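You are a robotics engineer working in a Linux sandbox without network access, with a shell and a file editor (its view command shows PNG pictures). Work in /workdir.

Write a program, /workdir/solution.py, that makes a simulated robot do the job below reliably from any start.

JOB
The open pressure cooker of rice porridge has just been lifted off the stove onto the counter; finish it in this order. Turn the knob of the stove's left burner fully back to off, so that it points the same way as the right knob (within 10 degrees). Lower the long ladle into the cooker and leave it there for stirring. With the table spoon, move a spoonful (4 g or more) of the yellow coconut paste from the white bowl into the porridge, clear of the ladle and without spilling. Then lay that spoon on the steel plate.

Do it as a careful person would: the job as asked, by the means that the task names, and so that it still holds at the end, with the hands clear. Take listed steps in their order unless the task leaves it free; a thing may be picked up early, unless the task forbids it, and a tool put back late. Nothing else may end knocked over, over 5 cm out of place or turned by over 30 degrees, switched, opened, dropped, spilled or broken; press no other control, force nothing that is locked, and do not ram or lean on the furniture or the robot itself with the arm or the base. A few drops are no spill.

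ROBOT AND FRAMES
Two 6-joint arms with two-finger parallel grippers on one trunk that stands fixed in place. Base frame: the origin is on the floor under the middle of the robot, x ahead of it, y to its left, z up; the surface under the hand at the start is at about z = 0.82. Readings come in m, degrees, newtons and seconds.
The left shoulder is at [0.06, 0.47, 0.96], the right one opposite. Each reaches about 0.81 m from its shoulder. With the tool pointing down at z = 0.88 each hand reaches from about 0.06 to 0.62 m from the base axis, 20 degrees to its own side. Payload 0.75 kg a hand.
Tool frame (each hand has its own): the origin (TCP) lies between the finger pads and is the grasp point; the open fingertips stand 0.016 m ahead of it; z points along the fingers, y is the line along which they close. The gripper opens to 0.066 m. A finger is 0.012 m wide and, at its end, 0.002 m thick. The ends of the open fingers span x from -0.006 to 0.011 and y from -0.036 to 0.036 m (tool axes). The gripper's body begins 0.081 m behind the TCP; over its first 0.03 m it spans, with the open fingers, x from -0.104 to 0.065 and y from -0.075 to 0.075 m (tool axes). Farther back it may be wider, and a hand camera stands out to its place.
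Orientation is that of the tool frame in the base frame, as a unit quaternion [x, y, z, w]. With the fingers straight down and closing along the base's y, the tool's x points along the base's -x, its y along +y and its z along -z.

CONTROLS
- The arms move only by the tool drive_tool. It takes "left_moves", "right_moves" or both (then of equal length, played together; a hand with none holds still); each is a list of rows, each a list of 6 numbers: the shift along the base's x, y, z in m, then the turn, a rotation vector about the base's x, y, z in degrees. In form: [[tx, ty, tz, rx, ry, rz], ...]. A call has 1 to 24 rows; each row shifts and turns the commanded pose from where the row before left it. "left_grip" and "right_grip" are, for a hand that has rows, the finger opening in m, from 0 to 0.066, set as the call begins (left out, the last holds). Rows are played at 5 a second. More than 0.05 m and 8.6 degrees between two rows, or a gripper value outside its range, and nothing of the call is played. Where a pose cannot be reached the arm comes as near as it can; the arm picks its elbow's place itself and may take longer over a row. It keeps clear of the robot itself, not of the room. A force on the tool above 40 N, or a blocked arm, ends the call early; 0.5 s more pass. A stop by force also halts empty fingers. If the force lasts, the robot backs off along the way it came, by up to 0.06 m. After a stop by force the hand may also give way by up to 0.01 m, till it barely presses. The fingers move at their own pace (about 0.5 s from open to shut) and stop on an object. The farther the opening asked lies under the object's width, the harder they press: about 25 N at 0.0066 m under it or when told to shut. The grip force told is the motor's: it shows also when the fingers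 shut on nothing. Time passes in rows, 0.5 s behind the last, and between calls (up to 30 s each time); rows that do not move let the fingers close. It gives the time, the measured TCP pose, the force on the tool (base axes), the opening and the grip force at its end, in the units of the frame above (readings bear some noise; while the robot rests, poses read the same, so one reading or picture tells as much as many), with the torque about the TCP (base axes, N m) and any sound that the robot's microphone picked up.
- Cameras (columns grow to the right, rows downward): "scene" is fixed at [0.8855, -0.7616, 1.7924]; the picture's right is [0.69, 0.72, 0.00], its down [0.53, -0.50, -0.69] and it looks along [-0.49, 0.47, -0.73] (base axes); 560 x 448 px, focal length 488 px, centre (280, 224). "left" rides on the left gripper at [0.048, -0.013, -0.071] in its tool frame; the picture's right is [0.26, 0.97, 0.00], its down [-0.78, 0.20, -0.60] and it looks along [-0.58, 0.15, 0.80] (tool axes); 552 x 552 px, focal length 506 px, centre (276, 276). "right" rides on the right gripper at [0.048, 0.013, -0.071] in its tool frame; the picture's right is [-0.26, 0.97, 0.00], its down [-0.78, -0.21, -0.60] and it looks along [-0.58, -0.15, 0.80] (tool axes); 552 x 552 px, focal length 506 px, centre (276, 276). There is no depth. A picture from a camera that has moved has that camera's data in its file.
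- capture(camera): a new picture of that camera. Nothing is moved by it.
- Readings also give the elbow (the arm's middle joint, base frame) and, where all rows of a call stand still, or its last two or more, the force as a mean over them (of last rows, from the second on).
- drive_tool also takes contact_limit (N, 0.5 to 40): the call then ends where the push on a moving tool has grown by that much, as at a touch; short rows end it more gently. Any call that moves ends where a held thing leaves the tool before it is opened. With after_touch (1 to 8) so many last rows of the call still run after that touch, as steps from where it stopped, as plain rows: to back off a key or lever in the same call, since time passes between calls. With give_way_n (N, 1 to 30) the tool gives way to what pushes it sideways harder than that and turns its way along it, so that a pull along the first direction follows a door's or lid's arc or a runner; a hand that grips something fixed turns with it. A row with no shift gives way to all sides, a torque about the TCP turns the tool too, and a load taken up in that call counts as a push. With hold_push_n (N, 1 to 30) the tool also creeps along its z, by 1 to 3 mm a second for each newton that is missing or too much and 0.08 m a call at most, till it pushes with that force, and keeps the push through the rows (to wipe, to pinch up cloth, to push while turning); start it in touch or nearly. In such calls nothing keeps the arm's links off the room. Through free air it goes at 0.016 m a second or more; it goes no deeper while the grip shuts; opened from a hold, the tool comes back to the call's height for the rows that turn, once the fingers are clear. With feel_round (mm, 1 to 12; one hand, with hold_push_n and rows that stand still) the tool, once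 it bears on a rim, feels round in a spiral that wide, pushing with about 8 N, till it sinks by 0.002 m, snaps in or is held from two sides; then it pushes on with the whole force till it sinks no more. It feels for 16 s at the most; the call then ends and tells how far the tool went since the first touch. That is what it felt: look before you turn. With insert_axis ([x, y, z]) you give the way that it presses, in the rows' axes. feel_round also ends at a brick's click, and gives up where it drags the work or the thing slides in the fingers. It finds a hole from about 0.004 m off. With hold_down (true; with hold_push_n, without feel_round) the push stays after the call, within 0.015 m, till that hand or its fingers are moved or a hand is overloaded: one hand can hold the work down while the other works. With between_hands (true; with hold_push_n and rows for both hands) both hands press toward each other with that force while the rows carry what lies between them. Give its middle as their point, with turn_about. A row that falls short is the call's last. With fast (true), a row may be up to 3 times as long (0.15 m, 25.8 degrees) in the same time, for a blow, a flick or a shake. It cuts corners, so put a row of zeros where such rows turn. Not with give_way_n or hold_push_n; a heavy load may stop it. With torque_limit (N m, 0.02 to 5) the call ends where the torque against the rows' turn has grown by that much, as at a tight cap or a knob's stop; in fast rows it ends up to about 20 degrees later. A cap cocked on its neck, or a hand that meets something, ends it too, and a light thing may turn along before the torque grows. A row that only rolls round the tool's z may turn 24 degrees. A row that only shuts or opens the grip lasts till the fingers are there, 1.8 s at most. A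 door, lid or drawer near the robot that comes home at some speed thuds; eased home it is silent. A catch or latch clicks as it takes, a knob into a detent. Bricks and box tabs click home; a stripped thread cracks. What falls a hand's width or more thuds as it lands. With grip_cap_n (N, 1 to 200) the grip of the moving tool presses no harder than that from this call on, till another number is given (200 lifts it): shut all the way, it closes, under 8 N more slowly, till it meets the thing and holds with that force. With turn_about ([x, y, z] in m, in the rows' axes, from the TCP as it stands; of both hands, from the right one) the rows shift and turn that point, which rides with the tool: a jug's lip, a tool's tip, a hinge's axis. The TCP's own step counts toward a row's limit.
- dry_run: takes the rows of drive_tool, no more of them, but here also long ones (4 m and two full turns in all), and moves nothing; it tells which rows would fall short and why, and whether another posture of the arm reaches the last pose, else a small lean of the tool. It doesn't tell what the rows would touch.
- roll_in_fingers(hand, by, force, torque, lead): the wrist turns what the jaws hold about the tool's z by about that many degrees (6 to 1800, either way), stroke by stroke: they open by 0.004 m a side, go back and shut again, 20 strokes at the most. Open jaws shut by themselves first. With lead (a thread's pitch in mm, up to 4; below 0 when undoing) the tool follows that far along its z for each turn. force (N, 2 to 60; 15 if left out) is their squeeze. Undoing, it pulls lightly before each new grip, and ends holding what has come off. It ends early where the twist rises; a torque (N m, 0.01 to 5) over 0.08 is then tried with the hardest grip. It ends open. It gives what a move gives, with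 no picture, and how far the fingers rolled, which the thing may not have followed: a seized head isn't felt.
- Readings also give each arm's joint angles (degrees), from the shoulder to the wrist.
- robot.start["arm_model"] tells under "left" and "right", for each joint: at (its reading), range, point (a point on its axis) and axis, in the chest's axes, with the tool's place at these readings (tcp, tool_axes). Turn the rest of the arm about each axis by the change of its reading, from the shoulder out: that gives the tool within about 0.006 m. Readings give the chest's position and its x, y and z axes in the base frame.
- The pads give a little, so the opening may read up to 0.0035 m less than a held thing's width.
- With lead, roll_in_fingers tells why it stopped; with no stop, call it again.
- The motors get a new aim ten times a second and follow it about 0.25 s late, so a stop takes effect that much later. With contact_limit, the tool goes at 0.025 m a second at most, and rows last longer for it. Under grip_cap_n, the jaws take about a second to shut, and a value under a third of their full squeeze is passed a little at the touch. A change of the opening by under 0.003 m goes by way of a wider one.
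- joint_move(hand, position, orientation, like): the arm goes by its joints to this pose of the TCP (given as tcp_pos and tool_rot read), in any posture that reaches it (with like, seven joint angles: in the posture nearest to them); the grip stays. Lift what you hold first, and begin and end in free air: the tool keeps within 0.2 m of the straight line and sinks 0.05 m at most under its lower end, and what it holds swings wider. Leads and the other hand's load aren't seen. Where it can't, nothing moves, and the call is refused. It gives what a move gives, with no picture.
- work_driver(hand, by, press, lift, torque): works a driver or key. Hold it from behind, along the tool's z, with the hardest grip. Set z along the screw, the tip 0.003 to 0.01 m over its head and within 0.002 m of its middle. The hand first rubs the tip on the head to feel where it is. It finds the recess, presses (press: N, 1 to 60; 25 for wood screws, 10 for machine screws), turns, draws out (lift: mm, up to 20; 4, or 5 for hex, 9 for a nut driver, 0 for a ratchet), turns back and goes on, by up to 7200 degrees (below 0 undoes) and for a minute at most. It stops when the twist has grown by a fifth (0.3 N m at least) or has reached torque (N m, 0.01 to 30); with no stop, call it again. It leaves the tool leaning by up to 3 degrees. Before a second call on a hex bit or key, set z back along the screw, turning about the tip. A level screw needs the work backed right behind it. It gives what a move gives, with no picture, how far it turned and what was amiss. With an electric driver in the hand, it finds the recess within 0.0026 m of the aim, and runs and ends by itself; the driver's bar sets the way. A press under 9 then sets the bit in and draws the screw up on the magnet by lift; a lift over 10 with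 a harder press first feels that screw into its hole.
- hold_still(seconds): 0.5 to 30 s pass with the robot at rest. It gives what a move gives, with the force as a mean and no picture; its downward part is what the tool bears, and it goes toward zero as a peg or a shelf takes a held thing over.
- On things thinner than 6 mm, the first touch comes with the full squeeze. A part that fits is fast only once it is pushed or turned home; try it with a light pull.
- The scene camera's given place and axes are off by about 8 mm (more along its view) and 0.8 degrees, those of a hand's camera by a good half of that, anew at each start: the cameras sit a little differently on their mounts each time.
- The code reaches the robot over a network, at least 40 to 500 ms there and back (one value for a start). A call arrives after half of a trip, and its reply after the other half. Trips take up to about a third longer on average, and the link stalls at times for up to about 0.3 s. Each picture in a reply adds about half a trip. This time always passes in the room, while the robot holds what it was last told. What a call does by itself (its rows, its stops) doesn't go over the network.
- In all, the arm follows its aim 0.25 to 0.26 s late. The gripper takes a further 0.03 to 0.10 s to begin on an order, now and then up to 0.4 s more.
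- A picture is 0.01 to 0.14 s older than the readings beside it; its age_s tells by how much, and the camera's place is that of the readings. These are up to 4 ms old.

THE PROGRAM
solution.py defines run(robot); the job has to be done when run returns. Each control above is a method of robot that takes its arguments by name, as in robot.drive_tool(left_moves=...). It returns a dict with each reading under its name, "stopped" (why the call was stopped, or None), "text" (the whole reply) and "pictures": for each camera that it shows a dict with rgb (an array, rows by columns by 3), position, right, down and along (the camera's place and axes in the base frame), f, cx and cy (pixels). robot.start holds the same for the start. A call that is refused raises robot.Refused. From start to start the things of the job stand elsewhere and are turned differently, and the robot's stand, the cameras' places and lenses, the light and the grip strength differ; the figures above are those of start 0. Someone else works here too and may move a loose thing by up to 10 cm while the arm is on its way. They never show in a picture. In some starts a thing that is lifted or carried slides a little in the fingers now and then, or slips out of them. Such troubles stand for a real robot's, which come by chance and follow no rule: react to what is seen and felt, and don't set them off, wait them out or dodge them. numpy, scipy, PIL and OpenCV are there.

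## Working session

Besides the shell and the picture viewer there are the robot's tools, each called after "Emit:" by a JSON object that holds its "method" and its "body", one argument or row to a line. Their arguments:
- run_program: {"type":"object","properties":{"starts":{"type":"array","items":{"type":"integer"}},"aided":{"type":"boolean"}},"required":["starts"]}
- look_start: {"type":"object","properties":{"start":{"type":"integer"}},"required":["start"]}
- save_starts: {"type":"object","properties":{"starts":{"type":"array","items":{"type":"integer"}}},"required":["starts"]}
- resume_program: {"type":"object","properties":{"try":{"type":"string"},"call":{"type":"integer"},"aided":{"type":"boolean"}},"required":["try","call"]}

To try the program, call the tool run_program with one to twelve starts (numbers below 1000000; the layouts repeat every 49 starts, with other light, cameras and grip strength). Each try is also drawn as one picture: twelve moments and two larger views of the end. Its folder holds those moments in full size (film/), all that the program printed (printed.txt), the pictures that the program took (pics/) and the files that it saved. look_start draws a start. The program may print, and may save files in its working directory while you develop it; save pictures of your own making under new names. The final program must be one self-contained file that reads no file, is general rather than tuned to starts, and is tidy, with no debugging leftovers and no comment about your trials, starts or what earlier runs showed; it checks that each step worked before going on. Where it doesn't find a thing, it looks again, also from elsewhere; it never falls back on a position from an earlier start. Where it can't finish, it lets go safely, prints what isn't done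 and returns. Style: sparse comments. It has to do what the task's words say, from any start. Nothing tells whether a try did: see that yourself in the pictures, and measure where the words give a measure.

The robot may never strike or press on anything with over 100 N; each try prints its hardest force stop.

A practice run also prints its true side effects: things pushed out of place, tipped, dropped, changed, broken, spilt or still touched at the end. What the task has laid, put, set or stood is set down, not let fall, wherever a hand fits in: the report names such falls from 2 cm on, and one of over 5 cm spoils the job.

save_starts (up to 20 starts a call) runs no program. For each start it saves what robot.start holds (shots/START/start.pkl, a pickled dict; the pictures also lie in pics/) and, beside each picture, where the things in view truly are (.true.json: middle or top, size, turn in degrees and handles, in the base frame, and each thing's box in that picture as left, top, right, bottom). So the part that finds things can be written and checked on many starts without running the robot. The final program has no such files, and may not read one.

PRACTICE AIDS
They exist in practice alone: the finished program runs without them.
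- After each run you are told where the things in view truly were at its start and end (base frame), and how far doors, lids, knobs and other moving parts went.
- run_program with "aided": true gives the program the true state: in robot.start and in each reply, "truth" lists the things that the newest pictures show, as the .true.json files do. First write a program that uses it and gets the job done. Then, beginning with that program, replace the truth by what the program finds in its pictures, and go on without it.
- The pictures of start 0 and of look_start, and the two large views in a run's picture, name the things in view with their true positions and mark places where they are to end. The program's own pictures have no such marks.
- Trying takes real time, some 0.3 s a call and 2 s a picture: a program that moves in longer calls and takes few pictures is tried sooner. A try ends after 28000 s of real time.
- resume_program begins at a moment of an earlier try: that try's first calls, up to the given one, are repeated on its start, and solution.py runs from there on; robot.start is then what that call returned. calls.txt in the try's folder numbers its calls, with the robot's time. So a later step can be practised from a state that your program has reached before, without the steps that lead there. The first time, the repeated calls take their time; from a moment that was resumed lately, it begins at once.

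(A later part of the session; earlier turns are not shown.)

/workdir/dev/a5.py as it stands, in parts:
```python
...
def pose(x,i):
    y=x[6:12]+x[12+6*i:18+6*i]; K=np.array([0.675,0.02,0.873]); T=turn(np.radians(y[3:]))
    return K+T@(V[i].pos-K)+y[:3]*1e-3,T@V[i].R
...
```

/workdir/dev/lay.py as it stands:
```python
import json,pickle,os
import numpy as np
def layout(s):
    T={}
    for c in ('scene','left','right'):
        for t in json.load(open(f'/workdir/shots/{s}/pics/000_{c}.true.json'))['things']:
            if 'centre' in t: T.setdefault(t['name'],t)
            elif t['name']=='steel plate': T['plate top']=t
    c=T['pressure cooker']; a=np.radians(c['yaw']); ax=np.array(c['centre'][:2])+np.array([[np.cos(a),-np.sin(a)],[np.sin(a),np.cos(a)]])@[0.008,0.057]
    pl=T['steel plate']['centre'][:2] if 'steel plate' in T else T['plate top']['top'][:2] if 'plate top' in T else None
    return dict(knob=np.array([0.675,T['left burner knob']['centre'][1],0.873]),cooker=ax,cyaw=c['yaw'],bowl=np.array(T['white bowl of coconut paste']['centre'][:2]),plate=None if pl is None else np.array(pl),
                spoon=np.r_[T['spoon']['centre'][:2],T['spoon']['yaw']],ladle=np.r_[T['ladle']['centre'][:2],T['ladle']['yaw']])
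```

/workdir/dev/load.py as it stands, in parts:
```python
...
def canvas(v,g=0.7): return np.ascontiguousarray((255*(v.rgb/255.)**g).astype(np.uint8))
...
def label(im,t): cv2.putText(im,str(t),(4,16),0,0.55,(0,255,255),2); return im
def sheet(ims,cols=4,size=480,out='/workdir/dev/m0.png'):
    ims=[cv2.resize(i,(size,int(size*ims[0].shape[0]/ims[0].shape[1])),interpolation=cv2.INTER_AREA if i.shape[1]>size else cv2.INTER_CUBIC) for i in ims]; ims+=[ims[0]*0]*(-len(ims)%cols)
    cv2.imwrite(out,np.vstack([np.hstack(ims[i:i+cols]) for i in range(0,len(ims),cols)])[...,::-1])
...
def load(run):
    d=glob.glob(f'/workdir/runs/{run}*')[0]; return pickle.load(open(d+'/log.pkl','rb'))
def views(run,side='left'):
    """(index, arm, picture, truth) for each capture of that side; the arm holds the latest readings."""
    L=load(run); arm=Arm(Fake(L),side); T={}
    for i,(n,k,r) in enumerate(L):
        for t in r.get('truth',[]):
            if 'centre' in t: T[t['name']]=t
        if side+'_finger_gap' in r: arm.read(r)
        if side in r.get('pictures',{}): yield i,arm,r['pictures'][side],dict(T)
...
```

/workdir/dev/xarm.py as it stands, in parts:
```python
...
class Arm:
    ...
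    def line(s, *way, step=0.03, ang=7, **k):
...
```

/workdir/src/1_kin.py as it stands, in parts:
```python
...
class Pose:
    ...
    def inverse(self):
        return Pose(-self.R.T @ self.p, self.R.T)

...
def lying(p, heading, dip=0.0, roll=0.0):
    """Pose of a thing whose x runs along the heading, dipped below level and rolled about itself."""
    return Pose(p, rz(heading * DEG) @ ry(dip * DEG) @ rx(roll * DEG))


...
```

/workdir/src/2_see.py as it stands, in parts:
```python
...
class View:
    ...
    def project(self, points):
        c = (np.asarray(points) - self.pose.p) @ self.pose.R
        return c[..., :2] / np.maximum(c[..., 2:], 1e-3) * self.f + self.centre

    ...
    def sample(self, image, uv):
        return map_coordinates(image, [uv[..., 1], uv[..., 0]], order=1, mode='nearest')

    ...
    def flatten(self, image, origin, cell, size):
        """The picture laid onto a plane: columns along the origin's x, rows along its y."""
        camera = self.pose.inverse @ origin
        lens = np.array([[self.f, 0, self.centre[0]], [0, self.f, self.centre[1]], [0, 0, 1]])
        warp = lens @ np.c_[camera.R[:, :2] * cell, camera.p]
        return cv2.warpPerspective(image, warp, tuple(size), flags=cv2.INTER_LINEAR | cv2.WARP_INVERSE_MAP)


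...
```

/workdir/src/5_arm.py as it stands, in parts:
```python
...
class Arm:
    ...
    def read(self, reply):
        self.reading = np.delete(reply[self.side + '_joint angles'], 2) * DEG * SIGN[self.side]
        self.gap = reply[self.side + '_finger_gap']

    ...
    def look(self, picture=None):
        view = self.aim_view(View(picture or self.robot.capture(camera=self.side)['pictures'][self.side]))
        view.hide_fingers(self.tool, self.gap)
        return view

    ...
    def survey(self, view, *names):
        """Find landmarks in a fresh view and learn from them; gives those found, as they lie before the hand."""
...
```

```bash
cd /workdir; cat src/6_job.py; cat src/3_knob.py; cat dev/mk.sh; cat dev/dbg.py; cat dev/x2.py; cat dev/load.py; cat dev/t4.py
```

```text
# ---------------------------------------------------------------- the job

class Job:
    def __init__(self, robot):
        self.robot = robot
        self.left, self.right = Arm(robot, 'left'), Arm(robot, 'right')
        pictures = robot.start['pictures']
        self.left.survey(self.left.look(pictures['left']), 'bowl', 'plate', 'knob')
        self.right.survey(self.right.look(pictures['right']), 'cooker')
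        scene = View(pictures['scene'])
        for name in ('bowl', 'cooker'):
            known = self.left.places.get(name, self.right.places.get(name))
            pose = Pose(known) if known is not None else find_rim(scene, name, spread([30, 30, 12], 2))
            for arm in (self.left, self.right) if pose else ():
                arm.places.setdefault(name, np.r_[pose.p[:2], HEIGHT[name]])

    # ---- the knob

    def knob_posture(self):
        """For the end of the downward stroke: the hand off the bowl and the stove, elbow and wrist not straight."""
        arm, best = self.left, (-np.inf, None)
        for heading, dip, roll in itertools.product(range(-52, -19, 4), range(14, 42, 3), (-20, 0, 20)):
            R = pointing(heading, dip, roll)
            q, other = (arm.solve(Pose(arm.places['knob'] + np.array(point) * MM - R @ TIP, R))
                        for point in ((-20, -17, -8), (-17, 26, 12)))
            if q is not None and abs(q[3]) < 105 * DEG and q[4] > 8 * DEG:
                _, _, elbow, forearm, wrist, _ = q / DEG
                clear = min(arm.clearance(q, 0), arm.clearance(other, 0)) / MM
                merit = (2 * min(clear - 6, elbow - 40, 5) + 0.15 * min(wrist, 20) + 0.1 * min(elbow, 55)
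                         + 0.12 * dip - 0.03 * abs(roll + 10) - 0.12 * abs(heading + 24) - 0.03 * abs(forearm - 20))
                best = max(best, (merit, q, heading, dip), key=lambda entry: entry[0])
        if best[1] is None:
            raise Trouble('the knob is out of reach')
        return best[1:]

    def turn_knob_off(self):
        arm = self.left
        arm.mind(self.right)

        def looking(back, swing=0, spot=None):
            R = pointing(swing - 30, min(40 + 0.22 * back, 70))
            offset = np.array([-54 - back, 20 + 0.5 * back, 38 + 0.6 * back]) * MM
            return Pose(arm.places.get('knob', spot) + offset - R @ TIP, R)

        def at(*point):
            return arm.with_tips_at(posture, arm.places['knob'] + np.array(point) * MM)

        for back, side in ((85, 0), (140, 0.1), (170, -0.1), (140, 0.25), (200, 0)):
            goal = looking(back, spot=np.array([0.66, side, HEIGHT['knob']]))
            if arm.clearance(arm.solve(goal)) > 0.02:
                arm.travel(goal)
                if 'knob' in arm.survey(arm.look(), 'bowl', 'knob'):
                    break
                arm.places.pop('knob', None)
        else:
            raise Trouble('the knob is not to be seen')
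        arm.travel(looking(0))
        for attempt in range(10):
            seen = arm.survey(arm.look(), 'knob').get('knob')
            if seen is None or seen.angle is None:
                arm.travel(looking(15 + 8 * attempt, (0, 8, -8)[attempt % 3]), grip=OPEN)
                continue
            if abs(seen.angle) < 5:
                arm.travel(looking(60))
                return
            # Shut fingers press the fin's right end down, then its left end over to upright.
            posture, heading, dip = self.knob_posture()
            print(heading, dip, posture / DEG, arm.clearance(posture, 0) / MM)
            y, more = -12 + 8 * np.tan(heading * DEG), min(attempt, 4)
            down = [(-29, y + 2, 28), (-19, y, 18), (-19, y, 6), (-19, y, -6), (-20, y, -10 - more),
                    (-20, y, -10 - more), (-23, y, 12), (-29, y + 2, 32), (-30, 14, 33), (-29, 34, 32)]
            across = [(-26, 33, 29), (-20, 32, 18), (-17, 30, 9), (-16, 25, 8), (-16, 11, 11), (-21, -3 - more, 13),
                      (-22, -4 - more, 13), (-22, -4 - more, 13), (-34, 2, 17), (-46, 12, 30)]
            lead = down if seen.angle > 55 else [(-38, 31, 33)]
            path = [at(*point) for point in lead + across]
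            arm.play(arm.sweep(arm.joints, path[0]) + path[1:], grip=0)
            for _ in range(3):
                if norm(arm.tool @ TIP - arm.places['knob']) < 0.045:
                    arm.move(arm.tool + [-0.022, 0.008, 0.014])
            arm.play(arm.sweep(arm.joints, arm.solve(looking(0))), grip=OPEN)
        raise Trouble('the knob does not come to OFF')
# ---------------------------------------------------------------- the knob's dial

# The dial's frame lies on the stove's front at the knob's axis, with the base's axes.
HIGH_ENDS = np.array([[0, 23.0, 0], [0, 47.4, 0]]) * MM
OFF_LABEL = np.array([0, 0, 23.4]) * MM
FIN_FRONT, MARK_RADIUS = -26 * MM, 9.4 * MM
FACING = np.array([[0, 0, 1.0], [1, 0, 0], [0, 1, 0]])


def print_at(view, image, dial, middle, size, wider, gaps, axes=FACING):
    """Middle and half of the long axis, in the dial's frame, of the brightest print in a window (sizes in mm).

    What is wider than the given box is background; gaps between letters are closed."""
    cell = 0.4

    def box(*sides):
        return np.ones([int(side / cell / 2) * 2 + 1 for side in sides[::-1]], np.uint8)

    window = Pose(middle - axes @ np.r_[size, 0] * MM / 2, axes)
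    flat, free = (view.flatten(a, dial @ window, cell * MM, np.int32(np.divide(size, cell))) for a in (image, view.free))
    flat = cv2.morphologyEx(flat, cv2.MORPH_TOPHAT, box(*wider)) * free
    flat -= np.median(flat)
    peak = np.sort(flat, None)[-60]
    count, labels = cv2.connectedComponents(cv2.morphologyEx(np.uint8(flat > 0.5 * peak), cv2.MORPH_CLOSE, box(gaps, gaps)))
    if peak < 8 or count < 2:
        return None
    weight = np.clip(flat / peak - 0.25, 0, 0.5)
    patch = cv2.dilate(np.uint8(labels == np.bincount(labels.flat, weight.flat)[1:].argmax() + 1), box(1, 1))
    rows, columns = np.nonzero(patch)
    if free[rows, columns].min() < 0.5:
        return None
    at, weight = np.c_[columns, rows] * cell * MM, weight[rows, columns]
    sizes, directions = np.linalg.eigh(np.cov(at.T, aweights=weight, ddof=0))
    half = directions[:, 1] * np.sign(directions[0, 1]) * np.sqrt(3 * sizes[1])
    return window @ np.r_[np.average(at, 0, weight), 0], axes[:, :2] @ half


def find_mark(view, white, dial):
    """The white line on the knob's fin: bright, with the fin dark on both sides and at its other end."""
    turns = np.array([rx((90 - angle) * DEG) @ FACING for angle in range(-20, 125, 5)])
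    strips = np.array([[(r + shift, side, 0) for r in range(-4, 5, 2)]
                       for shift, side in ((0, 0), (0, 3.3), (0, -3.3), (-14, 0))]) * MM
    shifts = np.array(list(itertools.product([0], range(-4, 5), range(-4, 5)))) * MM + [FIN_FRONT, 0, 0]
    middles = turns[:, None, :, 0] * MARK_RADIUS + shifts
    points = middles[:, :, None, None] + np.einsum('aij,spj->aspi', turns, strips)[:, None]
    level = np.log(view.sample(white, view.project(dial @ points)) + 15).mean(-1)
    score = level[..., 0] - level[..., 1:].max(-1)
    a, b = np.unravel_index(score.argmax(), score.shape)
    return print_at(view, white, dial, middles[a, b], (22, 9), (8, 8), 0, turns[a]) if score[a, b] > 0.12 else None


def read_dial(view, orange, guess, doubt):
    """Fit the dial to its HIGH and OFF prints and the knob's mark; the pose carries the knob's angle from OFF."""
    white, dial = cv2.GaussianBlur(view.rgb.min(2), (0, 0), 0.7), guess
    for stage in range(5):
        angle = None
        high = print_at(view, orange, dial, HIGH_ENDS.mean(0), (46, 24), (12, 12), 4)
        if high is None or not 0.008 < high[1][1] < 0.018:
            return None
        pairs = list(zip(HIGH_ENDS, (high[0] - high[1], high[0] + high[1])))
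        off = stage > 0 and print_at(view, white, dial, OFF_LABEL, (36, 14), (18, 0), 3)
        if off and 0.004 < off[1][1] < 0.01:
            pairs.append((OFF_LABEL, off[0]))
        mark = stage > 2 and find_mark(view, white, dial)
        if mark and 0.004 < norm(mark[1]) < 0.011:
            along = mark[1] / norm(mark[1])
            angle = np.arctan2(along[1], along[2]) / DEG
            pairs.append((along * MARK_RADIUS + [FIN_FRONT, 0, 0], mark[0]))
        points, seen = (np.repeat(part, 2, 0) for part in zip(*pairs))
        noise = 0.5 + 0.25 * MM * view.f / norm(dial.p - view.pose.p)
        dial, information, miss = align(view, points, view.project(dial @ seen), np.tile(np.eye(2), (len(pairs), 1)),
                                        dial, guess, doubt, noise)
    agree = np.abs(miss).reshape(-1, 2).max(1) < 4 * noise
    dial.information, dial.support, dial.angle = information, agree.sum() / 4, angle if agree[-1] else None
    return dial


def find_dial(view, doubt, near=None):
    """The dial of the leftmost knob in the picture, or of the one near a place."""
    r, g, b = np.moveaxis(cv2.GaussianBlur(view.rgb, (0, 0), 0.8), -1, 0)
    orange = np.min([r - b, 2 * (g - b), 3 * (r - g)], 0)
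    blur = 0.003 * view.f / (0.45 if near is None else norm(near - view.pose.p))
    tint = np.maximum(orange, -10) / (r + 40) * view.free
    score = cv2.GaussianBlur(tint, (0, 0), blur) - cv2.GaussianBlur(tint, (0, 0), 4 * blur)
    peaks = np.argwhere((score == cv2.dilate(score, np.ones((int(6 * blur),) * 2, np.uint8))) & (score > 0.03))
    found = []
    for uv in sorted(peaks[:, ::-1], key=lambda uv: -score[uv[1], uv[0]]):
        plane = (UP * HEIGHT['knob'], UP) if near is None else (near, FACING[:, 2])
        place = view.on_plane(uv, *plane) - HIGH_ENDS.mean(0)
        if (0.5 < place[0] < 0.8 if near is None else norm(place - near) < 0.07) and len(found) < 5:
            found.append(read_dial(view, orange, Pose(place), doubt))
    found = [dial for dial in found if dial and dial.support > 0.7]
    return max(found, key=lambda dial: dial.support + dial.p[1], default=None)


#!/bin/sh
cd /workdir; cat src/[0-8]*.py dev/dbg.py dev/$1.py > solution.py; python3 -m py_compile solution.py

# ======== development wrapper
import pickle, time
np.set_printoptions(precision=1, suppress=True, linewidth=200)
LOG = []; TRUE = {}; NOW = [0.0]
class Spy:
    def __init__(s, robot): s._r = robot; s.start = robot.start; s.Refused = robot.Refused; s.note('start', {}, robot.start)
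    def note(s, name, k, r):
        LOG.append((name, k, {a: b for a, b in r.items() if a != 'text'}))
        NOW[0] = r.get('t', NOW[0])
        for t in r.get('truth', []):
            if 'centre' in t: TRUE[t['name']] = t
        extra = [l[:90] for l in r['text'].split('\n') if l and ('out of reach' in l or not l.startswith(('left', 'right', 't:', 'chest', 'stops so', 'picture', 'scene')))]
        if extra and name not in ('start', 'capture'): print(f'   !! t={NOW[0]} call {len(LOG)-1}', extra)
    def __getattr__(s, name):
        f = getattr(s._r, name)
        def call(**k):
            r = f(**k); s.note(name, k, r); return r
        return call
def true_place(name):
    key = {'bowl': 'white bowl of coconut paste', 'plate': 'steel plate', 'cooker': 'pressure cooker', 'knob': 'left burner knob'}.get(name, name)
    if key not in TRUE: return np.full(3, np.nan)
    t = TRUE[key]; c = np.array(t['centre'])
    if name == 'cooker': c = c + rz(t['yaw'] * DEG) @ [0.008, 0.057, 0]
    if name == 'knob': c[0] += 0.009
    if name in HEIGHT: c[2] = HEIGHT[name]
    return c
VERBOSE = set()
_survey = Arm.survey
def survey(self, view, *names):
    f = _survey(self, view, *names)
    if 'see' in VERBOSE:
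        print(f' see {self.side[0]} t={NOW[0]} #{len(LOG)-1}', ' '.join(f"{n}:{(p.p-true_place(n))*1e3}s{p.support:.2f}" + (f" ang {p.angle and round(p.angle,1)}/{TRUE.get('left burner knob',{}).get('now')}" if n == 'knob' else '') for n, p in f.items()), 'missing', [n for n in names if n not in f], self.state[:7] / DEG)
    return f
Arm.survey = survey
_play = Arm.play
def play(self, path, *a, **k):
    r = _play(self, path, *a, **k)
    if len(path): LOG[-1][2]['wanted'] = (self.side, path[-1] - self.error(path[-1]), self.sliding.copy())
    if 'move' in VERBOSE and len(path):
        print(f" go {self.side[0]} t={NOW[0]} #{len(LOG)-1} n={len(path)} err {(self.tool @ TIP - forward(self.side, path[-1]) @ TIP)*1e3} F {norm(self.reply[self.side+'_force']):.0f} q3 {self.reading[2]/DEG:.0f}", f"knob {TRUE.get('left burner knob',{}).get('now')}" if 'knob' in VERBOSE else '')
    return r
Arm.play = play
def wrap(body):
    def run(robot):
        try: body(Spy(robot))
        finally: pickle.dump(LOG, open('log.pkl', 'wb'))
    return run
VERBOSE |= {'see'}
def body(robot):
    job = Job(robot); L, R = job.left, job.right
    la, sp = true_place('ladle'), true_place('spoon')
    hl, hs = TRUE['ladle']['yaw'], TRUE['spoon']['yaw']
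    def tr(arm, spot, d, dip, h, *names):
        try: v = arm.watch(spot, d, dip, h)
        except Trouble as e: print(e); return
        LOG[-1][2]['spot'] = spot
        if names: arm.survey(v, *names)
    R.mind(L)
    tr(R, true_place('cooker'), 0.3, 50, None, 'cooker', 'bowl')
    tr(R, true_place('cooker'), 0.25, 45, 70, 'cooker', 'bowl')
    u = rz(hl * DEG)[:, 0]
    tr(R, la, 0.36, 70, 0); tr(R, la, 0.33, 65, 90)
    tr(R, la + u * 0.08, 0.2, 65, 0); tr(R, la - u * 0.08, 0.2, 65, 0)
    tr(R, la + u * 0.07, 0.2, 25, 20); tr(R, la - u * 0.07, 0.2, 25, 20)
    R.travel(Pose([0.3, -0.4, 1.15], pointing(0, 90)))
    L.mind(R)
    tr(L, true_place('bowl'), 0.25, 55, None, 'bowl', 'plate', 'knob')
    tr(L, true_place('plate'), 0.3, 55, None, 'bowl', 'plate')
    tr(L, sp, 0.25, 65, -30); tr(L, sp, 0.2, 60, -90); tr(L, sp, 0.2, 25, -20)
run = wrap(body)
import glob,sys,pickle,json,time
sys.path.insert(0,'/workdir/dev')
for _f in sorted(glob.glob('/workdir/src/[0-8]*.py')): exec(compile(open(_f).read(),_f,'exec'))
from lay import layout
np.set_printoptions(precision=2,suppress=True,linewidth=190)
def start(i): return pickle.load(open(f'/workdir/shots/{i}/start.pkl','rb'))
def joints(r,side): return np.radians(np.delete(r[side+'_joint angles'],2))*SIGN[side]
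def canvas(v,g=0.7): return np.ascontiguousarray((255*(v.rgb/255.)**g).astype(np.uint8))
def draw(im,v,shape,pose,col=(0,255,0),r=1):
    uv,n,seen=v.trace(shape,pose)
    for p,s in zip(uv,seen):
        if abs(p).max()<3000: cv2.circle(im,tuple(np.int32(p+.5).tolist()),r,col if s else (255,0,0),-1)
def label(im,t): cv2.putText(im,str(t),(4,16),0,0.55,(0,255,255),2); return im
def sheet(ims,cols=4,size=480,out='/workdir/dev/m0.png'):
    ims=[cv2.resize(i,(size,int(size*ims[0].shape[0]/ims[0].shape[1])),interpolation=cv2.INTER_AREA if i.shape[1]>size else cv2.INTER_CUBIC) for i in ims]; ims+=[ims[0]*0]*(-len(ims)%cols)
    cv2.imwrite(out,np.vstack([np.hstack(ims[i:i+cols]) for i in range(0,len(ims),cols)])[...,::-1])
class Fake:
    def __init__(s,L): s.start=L[0][2]
def load(run):
    d=glob.glob(f'/workdir/runs/{run}*')[0]; return pickle.load(open(d+'/log.pkl','rb'))
def views(run,side='left'):
    """(index, arm, picture, truth) for each capture of that side; the arm holds the latest readings."""
    L=load(run); arm=Arm(Fake(L),side); T={}
    for i,(n,k,r) in enumerate(L):
        for t in r.get('truth',[]):
            if 'centre' in t: T[t['name']]=t
        if side+'_finger_gap' in r: arm.read(r)
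        if side in r.get('pictures',{}): yield i,arm,r['pictures'][side],dict(T)
def place(T,name):
    key={'bowl':'white bowl of coconut paste','plate':'steel plate','cooker':'pressure cooker','knob':'left burner knob'}.get(name,name)
    if key not in T: return np.full(3,np.nan)
    t=T[key]; c=np.array(t['centre'])
    if name=='cooker': c=c+rz(t['yaw']*DEG)@[0.008,0.057,0]
    if name=='knob': c[0]+=0.009
    if name in HEIGHT: c[2]=HEIGHT[name]
    return c
exec(open('/workdir/dev/load.py').read())
ims=[]
for run in sys.argv[1:]:
  for n,(i,arm,pic,T) in enumerate(views(run)):
    if n>6: break
    v=arm.look(pic); K=place(T,'knob'); f=arm.survey(v,'bowl','plate','knob') if n==0 else arm.survey(v,'bowl','knob')
    print(run,i,{k:(p.p-place(T,k))*1e3 for k,p in f.items()},arm.state[:7]/DEG,'tip',(arm.tool@TIP-K)*1e3,arm.joints/DEG)
    ims.append(label(canvas(v),f"{run} {i} {list(f)}"))
sheet(ims[:12],4,440)
```

```bash
cd /workdir; cat > dev/t8.py <<'E'
exec(open('/workdir/dev/load.py').read())
ims=[]
for run in sys.argv[2:]:
  for n,(i,arm,pic,T) in enumerate(views(run,sys.argv[1])):
    v=arm.look(pic)
    ims.append(label(canvas(v)[::-1,::-1].copy(),f"{run} {i}"))
sheet(ims[:16],4,480)
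E
cd dev; python3 t8.py right 022_start5 022_start17; cp m0.png m1.png; python3 t8.py left 022_start5 022_start17
```

```text
(no output)
```

View /workdir/dev/m1.png

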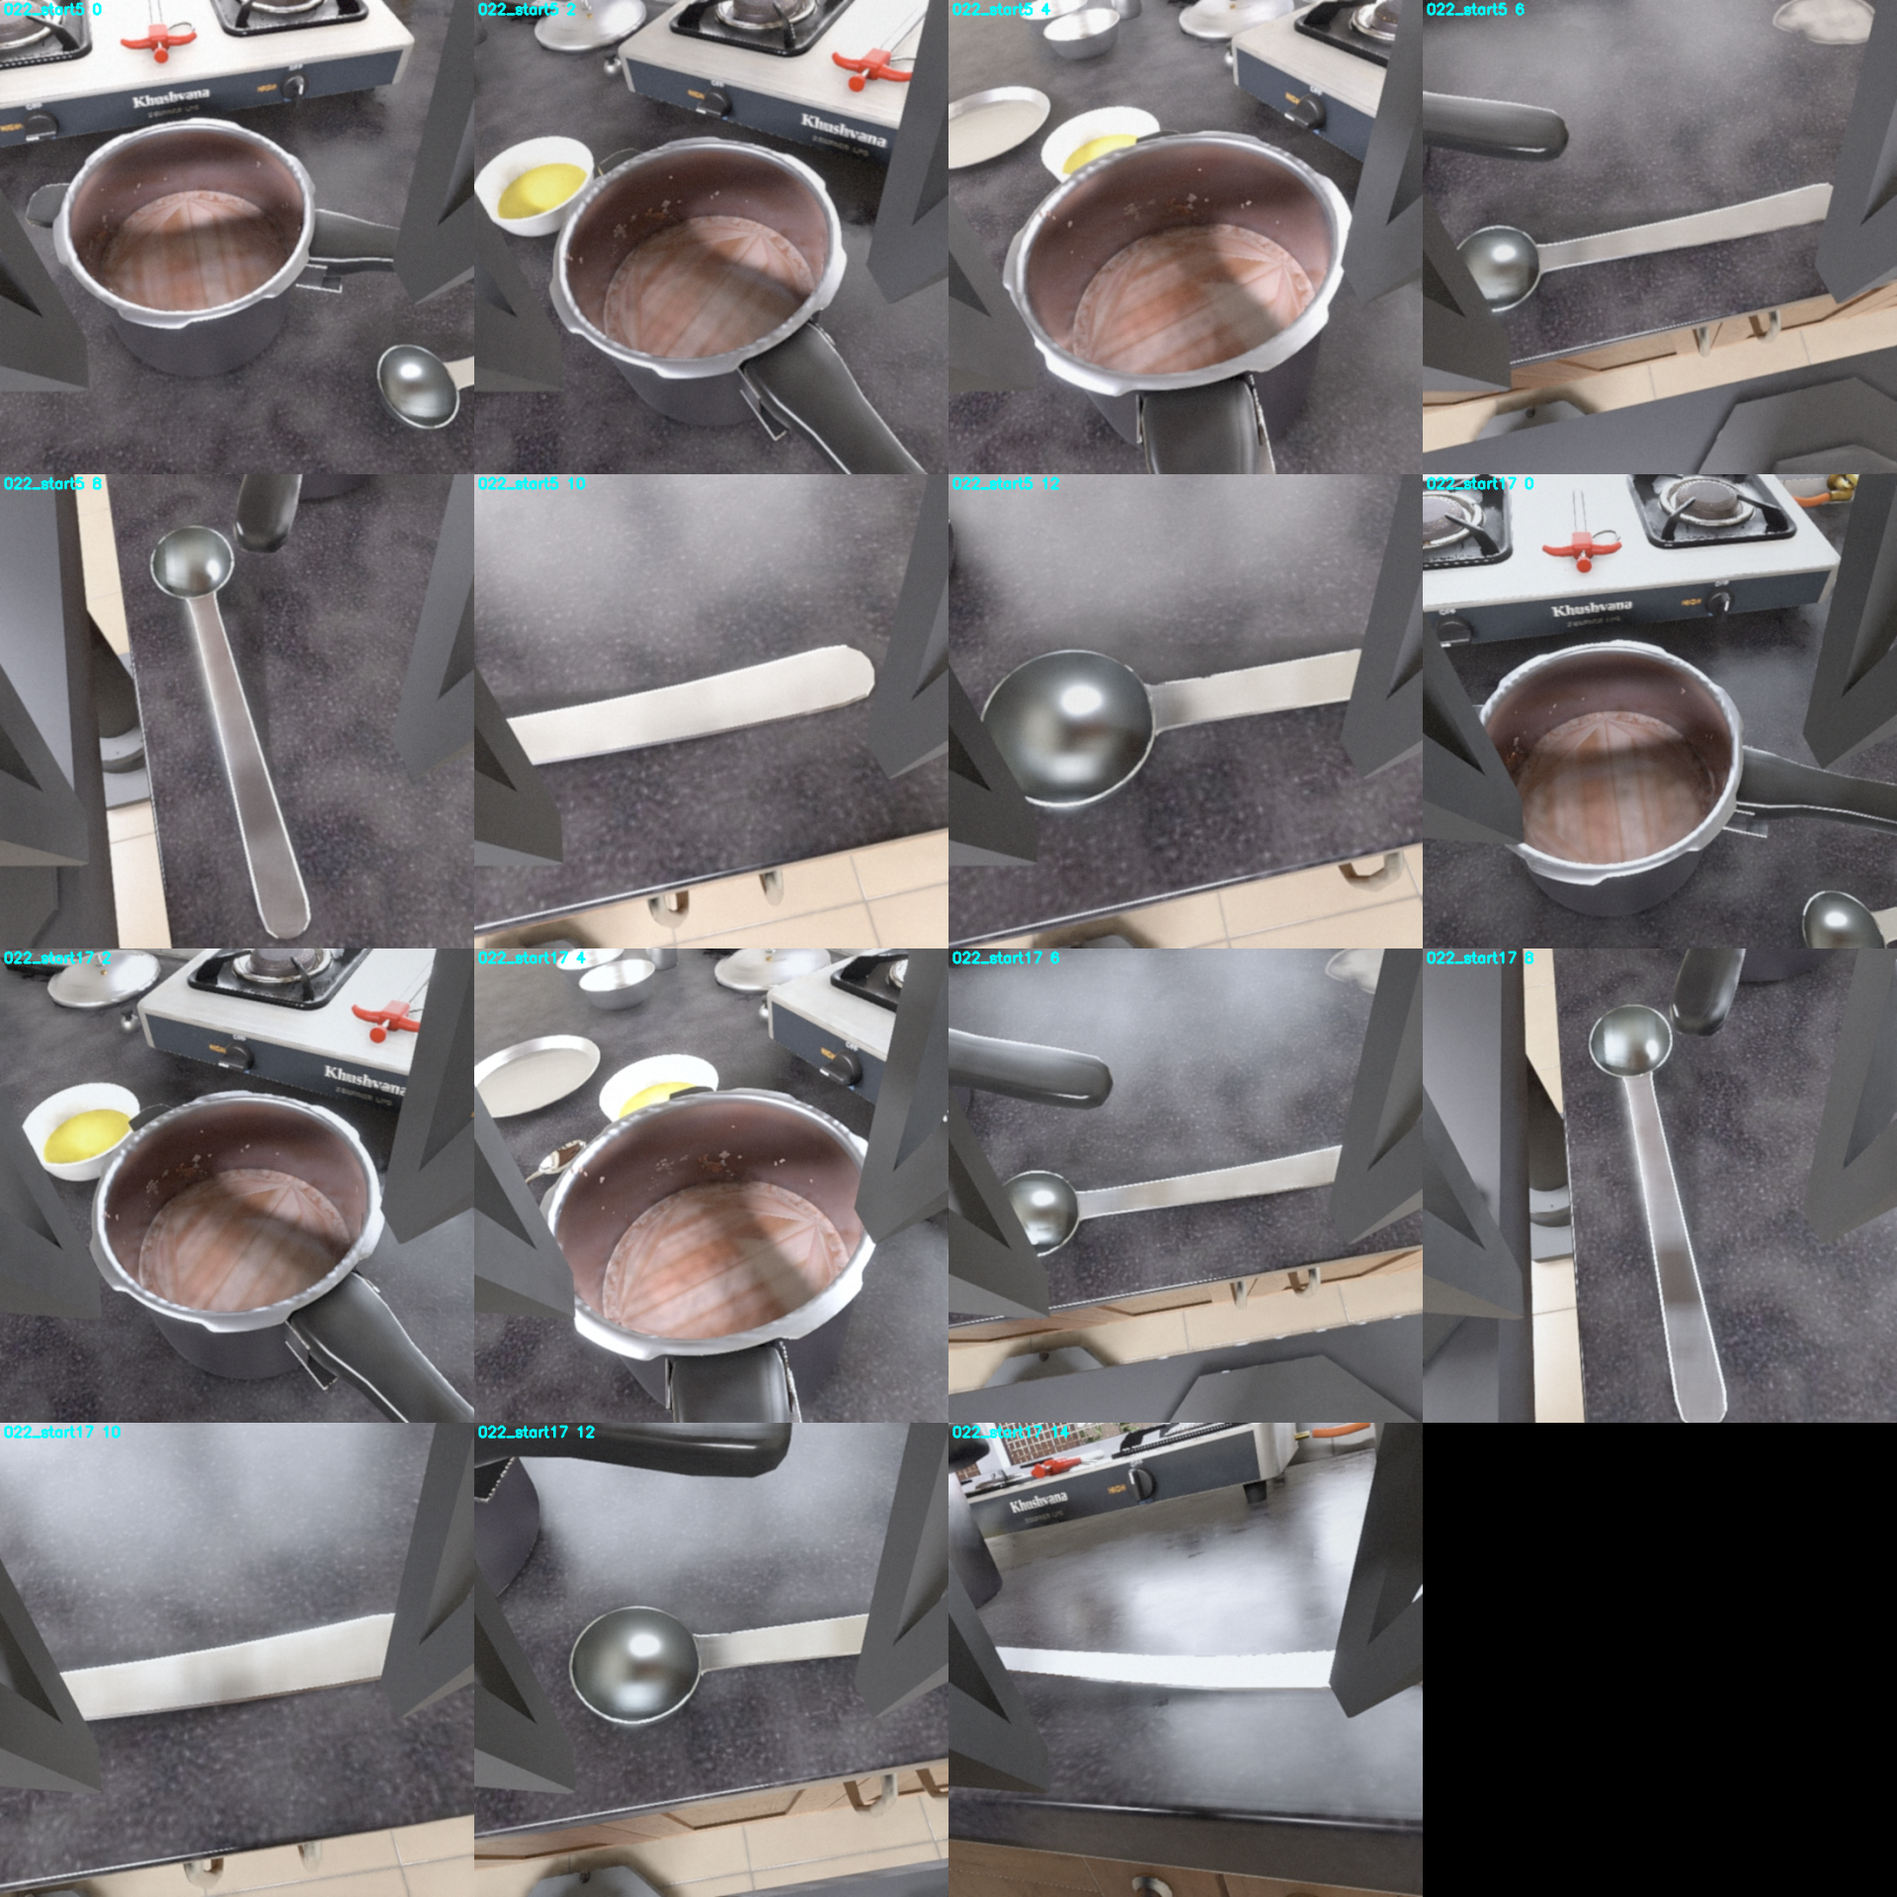

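View /workdir/dev/m0.png

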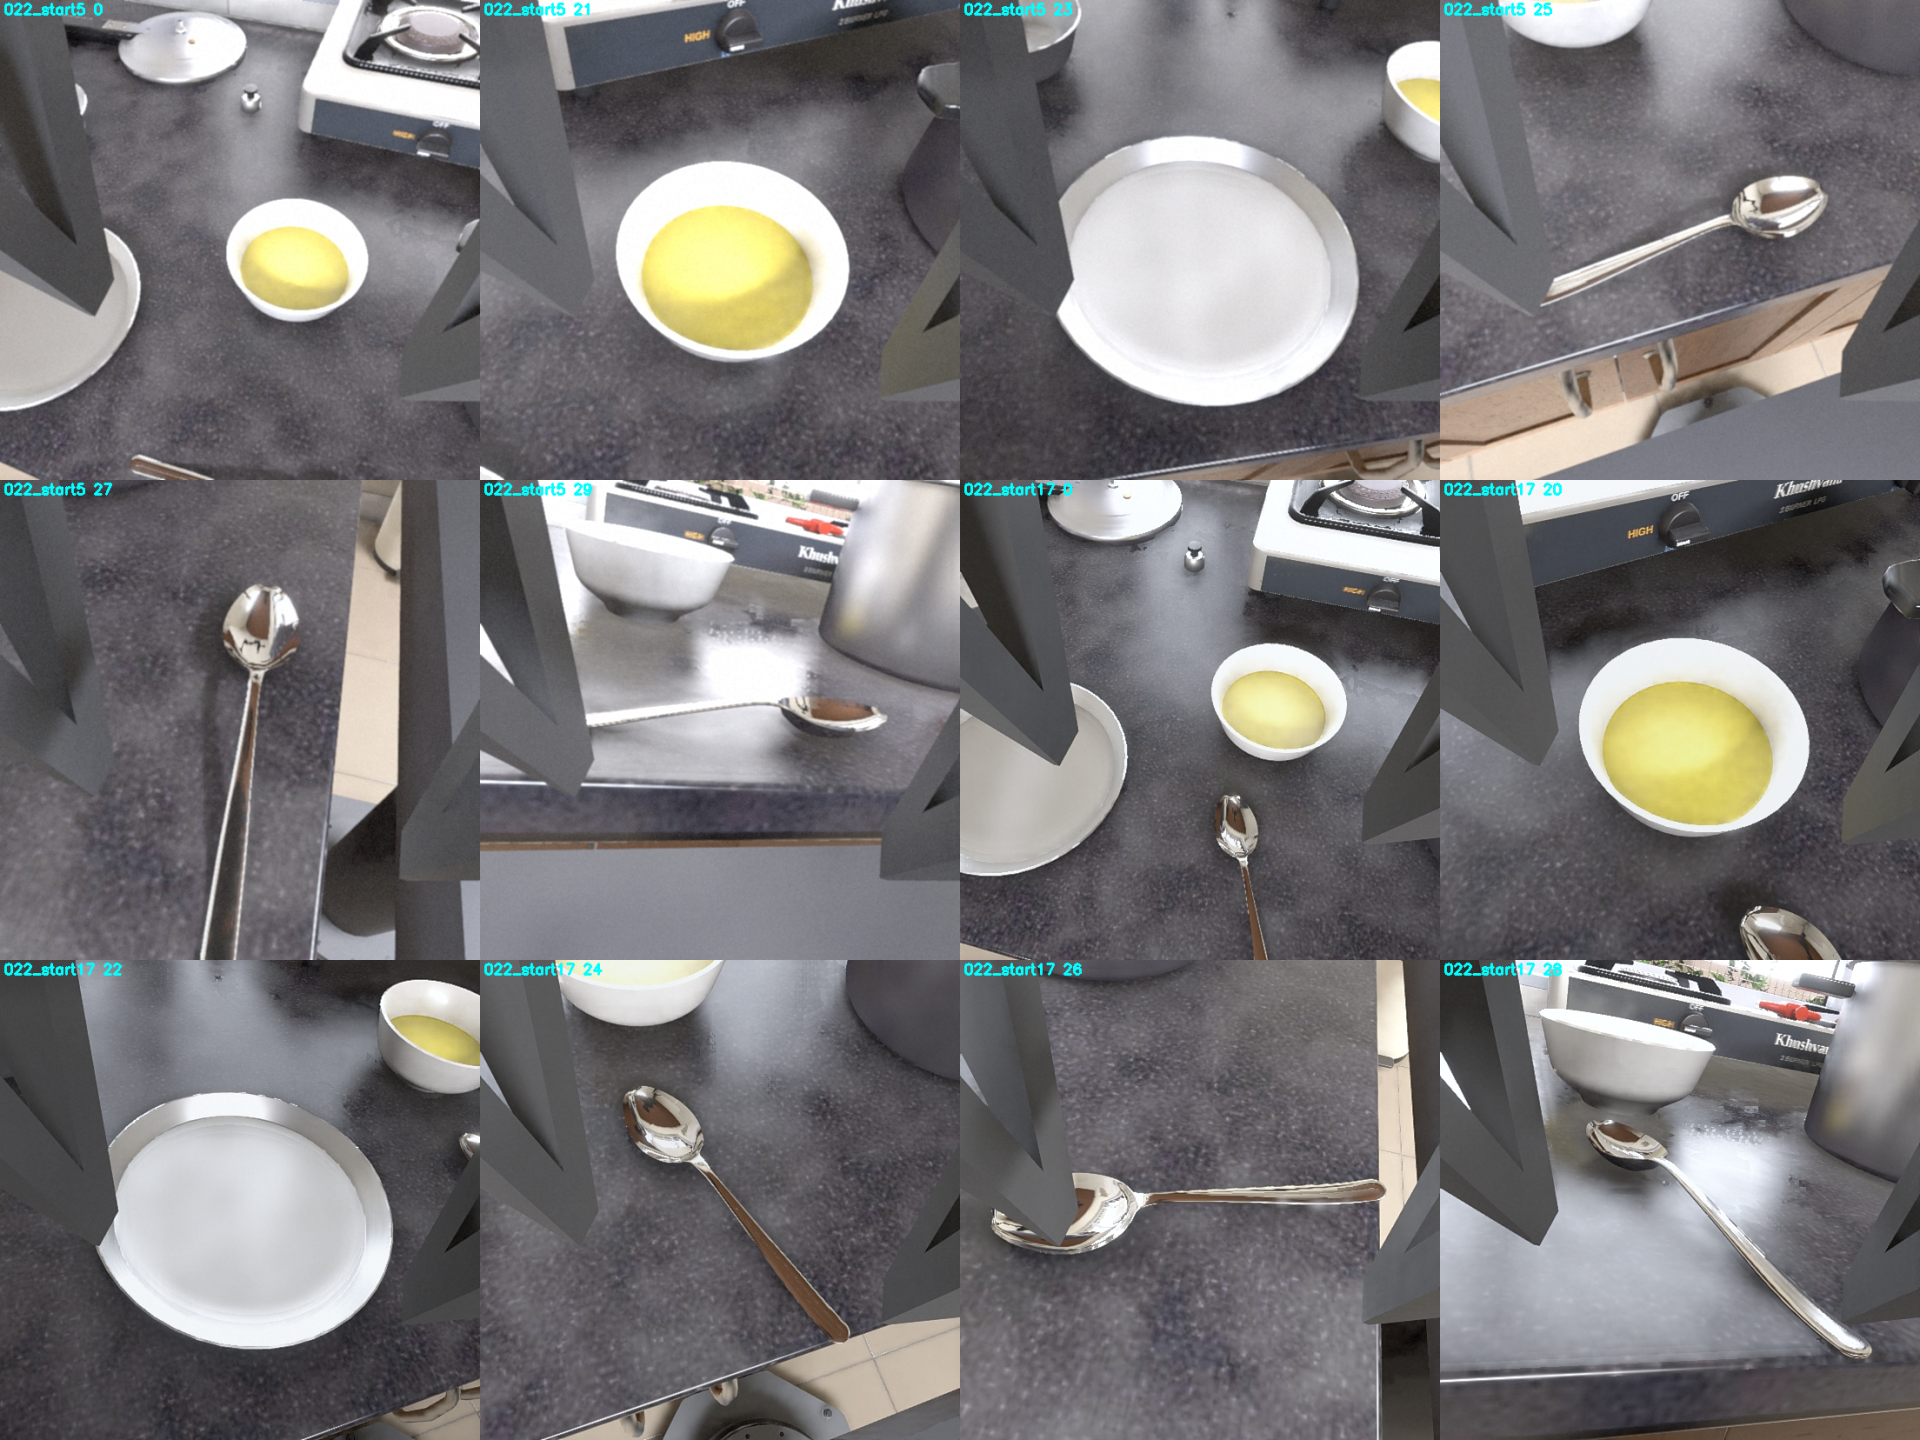

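```bash
cd /workdir/dev; cat > t9.py <<'E'
exec(open('/workdir/dev/load.py').read())
name=sys.argv[1]; side=sys.argv[2]; z=float(sys.argv[3]); L=float(sys.argv[4]); W=float(sys.argv[5]); cell=L/1500
ims=[]; V=[]
for run in sys.argv[6:]:
  for n,(i,arm,pic,T) in enumerate(views(run,side)):
    v=arm.look(pic)
    f=arm.survey(v,*(('cooker','bowl') if side=='right' else ('bowl','plate','knob')))
    t=T[name]; c=np.array(t['centre']); c[2]=z
    P=lying(c,t['yaw'])
    fr=v.sample(v.free,v.project(P@np.c_[np.linspace(-L/2,L/2,20)*.8,np.zeros((20,2))])).mean()
    if fr<0.3: continue
    V.append((run,i,v,P))
    im=v.flatten(canvas(v),P@Pose([-L/2,-W/2,0]),cell,(1500,int(W/cell)))[::-1].copy()
    for x in np.arange(-16,17)*0.01:
        u=int((x+L/2)/cell); cv2.line(im,(u,0),(u,12 if round(x*100)%5 else 25),(0,255,0),1)
    for y in np.arange(-4,5)*0.01:
        u=int((y+W/2)/cell); cv2.line(im,(0,u),(25 if y==0 else 12,u),(0,255,0),1); cv2.line(im,(1480,u),(1500,u),(0,255,0),1)
    ims.append(label(im,f"{run} {i} cam {(P.inverse@v.pose.p)*1e3}")); print(run,i,t)
cv2.imwrite('m0.png',np.vstack(ims)[...,::-1])
pickle.dump([(r,i,v.__dict__|{'pose':(v.pose.p,v.pose.R)},(P.p,P.R)) for r,i,v,P in V],open(name+'.pkl','wb'))
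E
python3 t9.py spoon left 0.832 0.23 0.05 022_start5 022_start17
```

```text
022_start5 0 {'name': 'spoon', 'centre': [0.269, 0.115, 0.829], 'size': [0.189, 0.039, 0.018], 'yaw': -86.0, 'tilt': 0, 'foot_top_z': [0.82, 0.838], 'handles': [[0.267, 0.141, 0.828]]}
022_start5 25 {'name': 'spoon', 'centre': [0.269, 0.115, 0.829], 'size': [0.189, 0.039, 0.018], 'yaw': -86.0, 'tilt': 0, 'foot_top_z': [0.82, 0.838], 'handles': [[0.267, 0.141, 0.828]]}
022_start5 27 {'name': 'spoon', 'centre': [0.269, 0.115, 0.829], 'size': [0.189, 0.039, 0.018], 'yaw': -86.0, 'tilt': 0, 'foot_top_z': [0.82, 0.838], 'handles': [[0.267, 0.141, 0.828]]}
022_start5 29 {'name': 'spoon', 'centre': [0.269, 0.115, 0.829], 'size': [0.189, 0.039, 0.018], 'yaw': -86.0, 'tilt': 0, 'foot_top_z': [0.82, 0.838], 'handles': [[0.267, 0.141, 0.828]]}
022_start17 0 {'name': 'spoon', 'centre': [0.312, 0.061, 0.829], 'size': [0.189, 0.039, 0.018], 'yaw': 22.0, 'tilt': 0, 'foot_top_z': [0.82, 0.838], 'handles': [[0.288, 0.051, 0.828]]}
022_start17 24 {'name': 'spoon', 'centre': [0.312, 0.061, 0.829], 'size': [0.189, 0.039, 0.018], 'yaw': 22.0, 'tilt': 0, 'foot_top_z': [0.82, 0.838], 'handles': [[0.288, 0.051, 0.828]]}
022_start17 26 {'name': 'spoon', 'centre': [0.312, 0.061, 0.829], 'size': [0.189, 0.039, 0.018], 'yaw': 22.0, 'tilt': 0, 'foot_top_z': [0.82, 0.838], 'handles': [[0.288, 0.051, 0.828]]}
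022_start17 28 {'name': 'spoon', 'centre': [0.312, 0.061, 0.829], 'size': [0.189, 0.039, 0.018], 'yaw': 22.0, 'tilt': 0, 'foot_top_z': [0.82, 0.838], 'handles': [[0.288, 0.051, 0.828]]}
```

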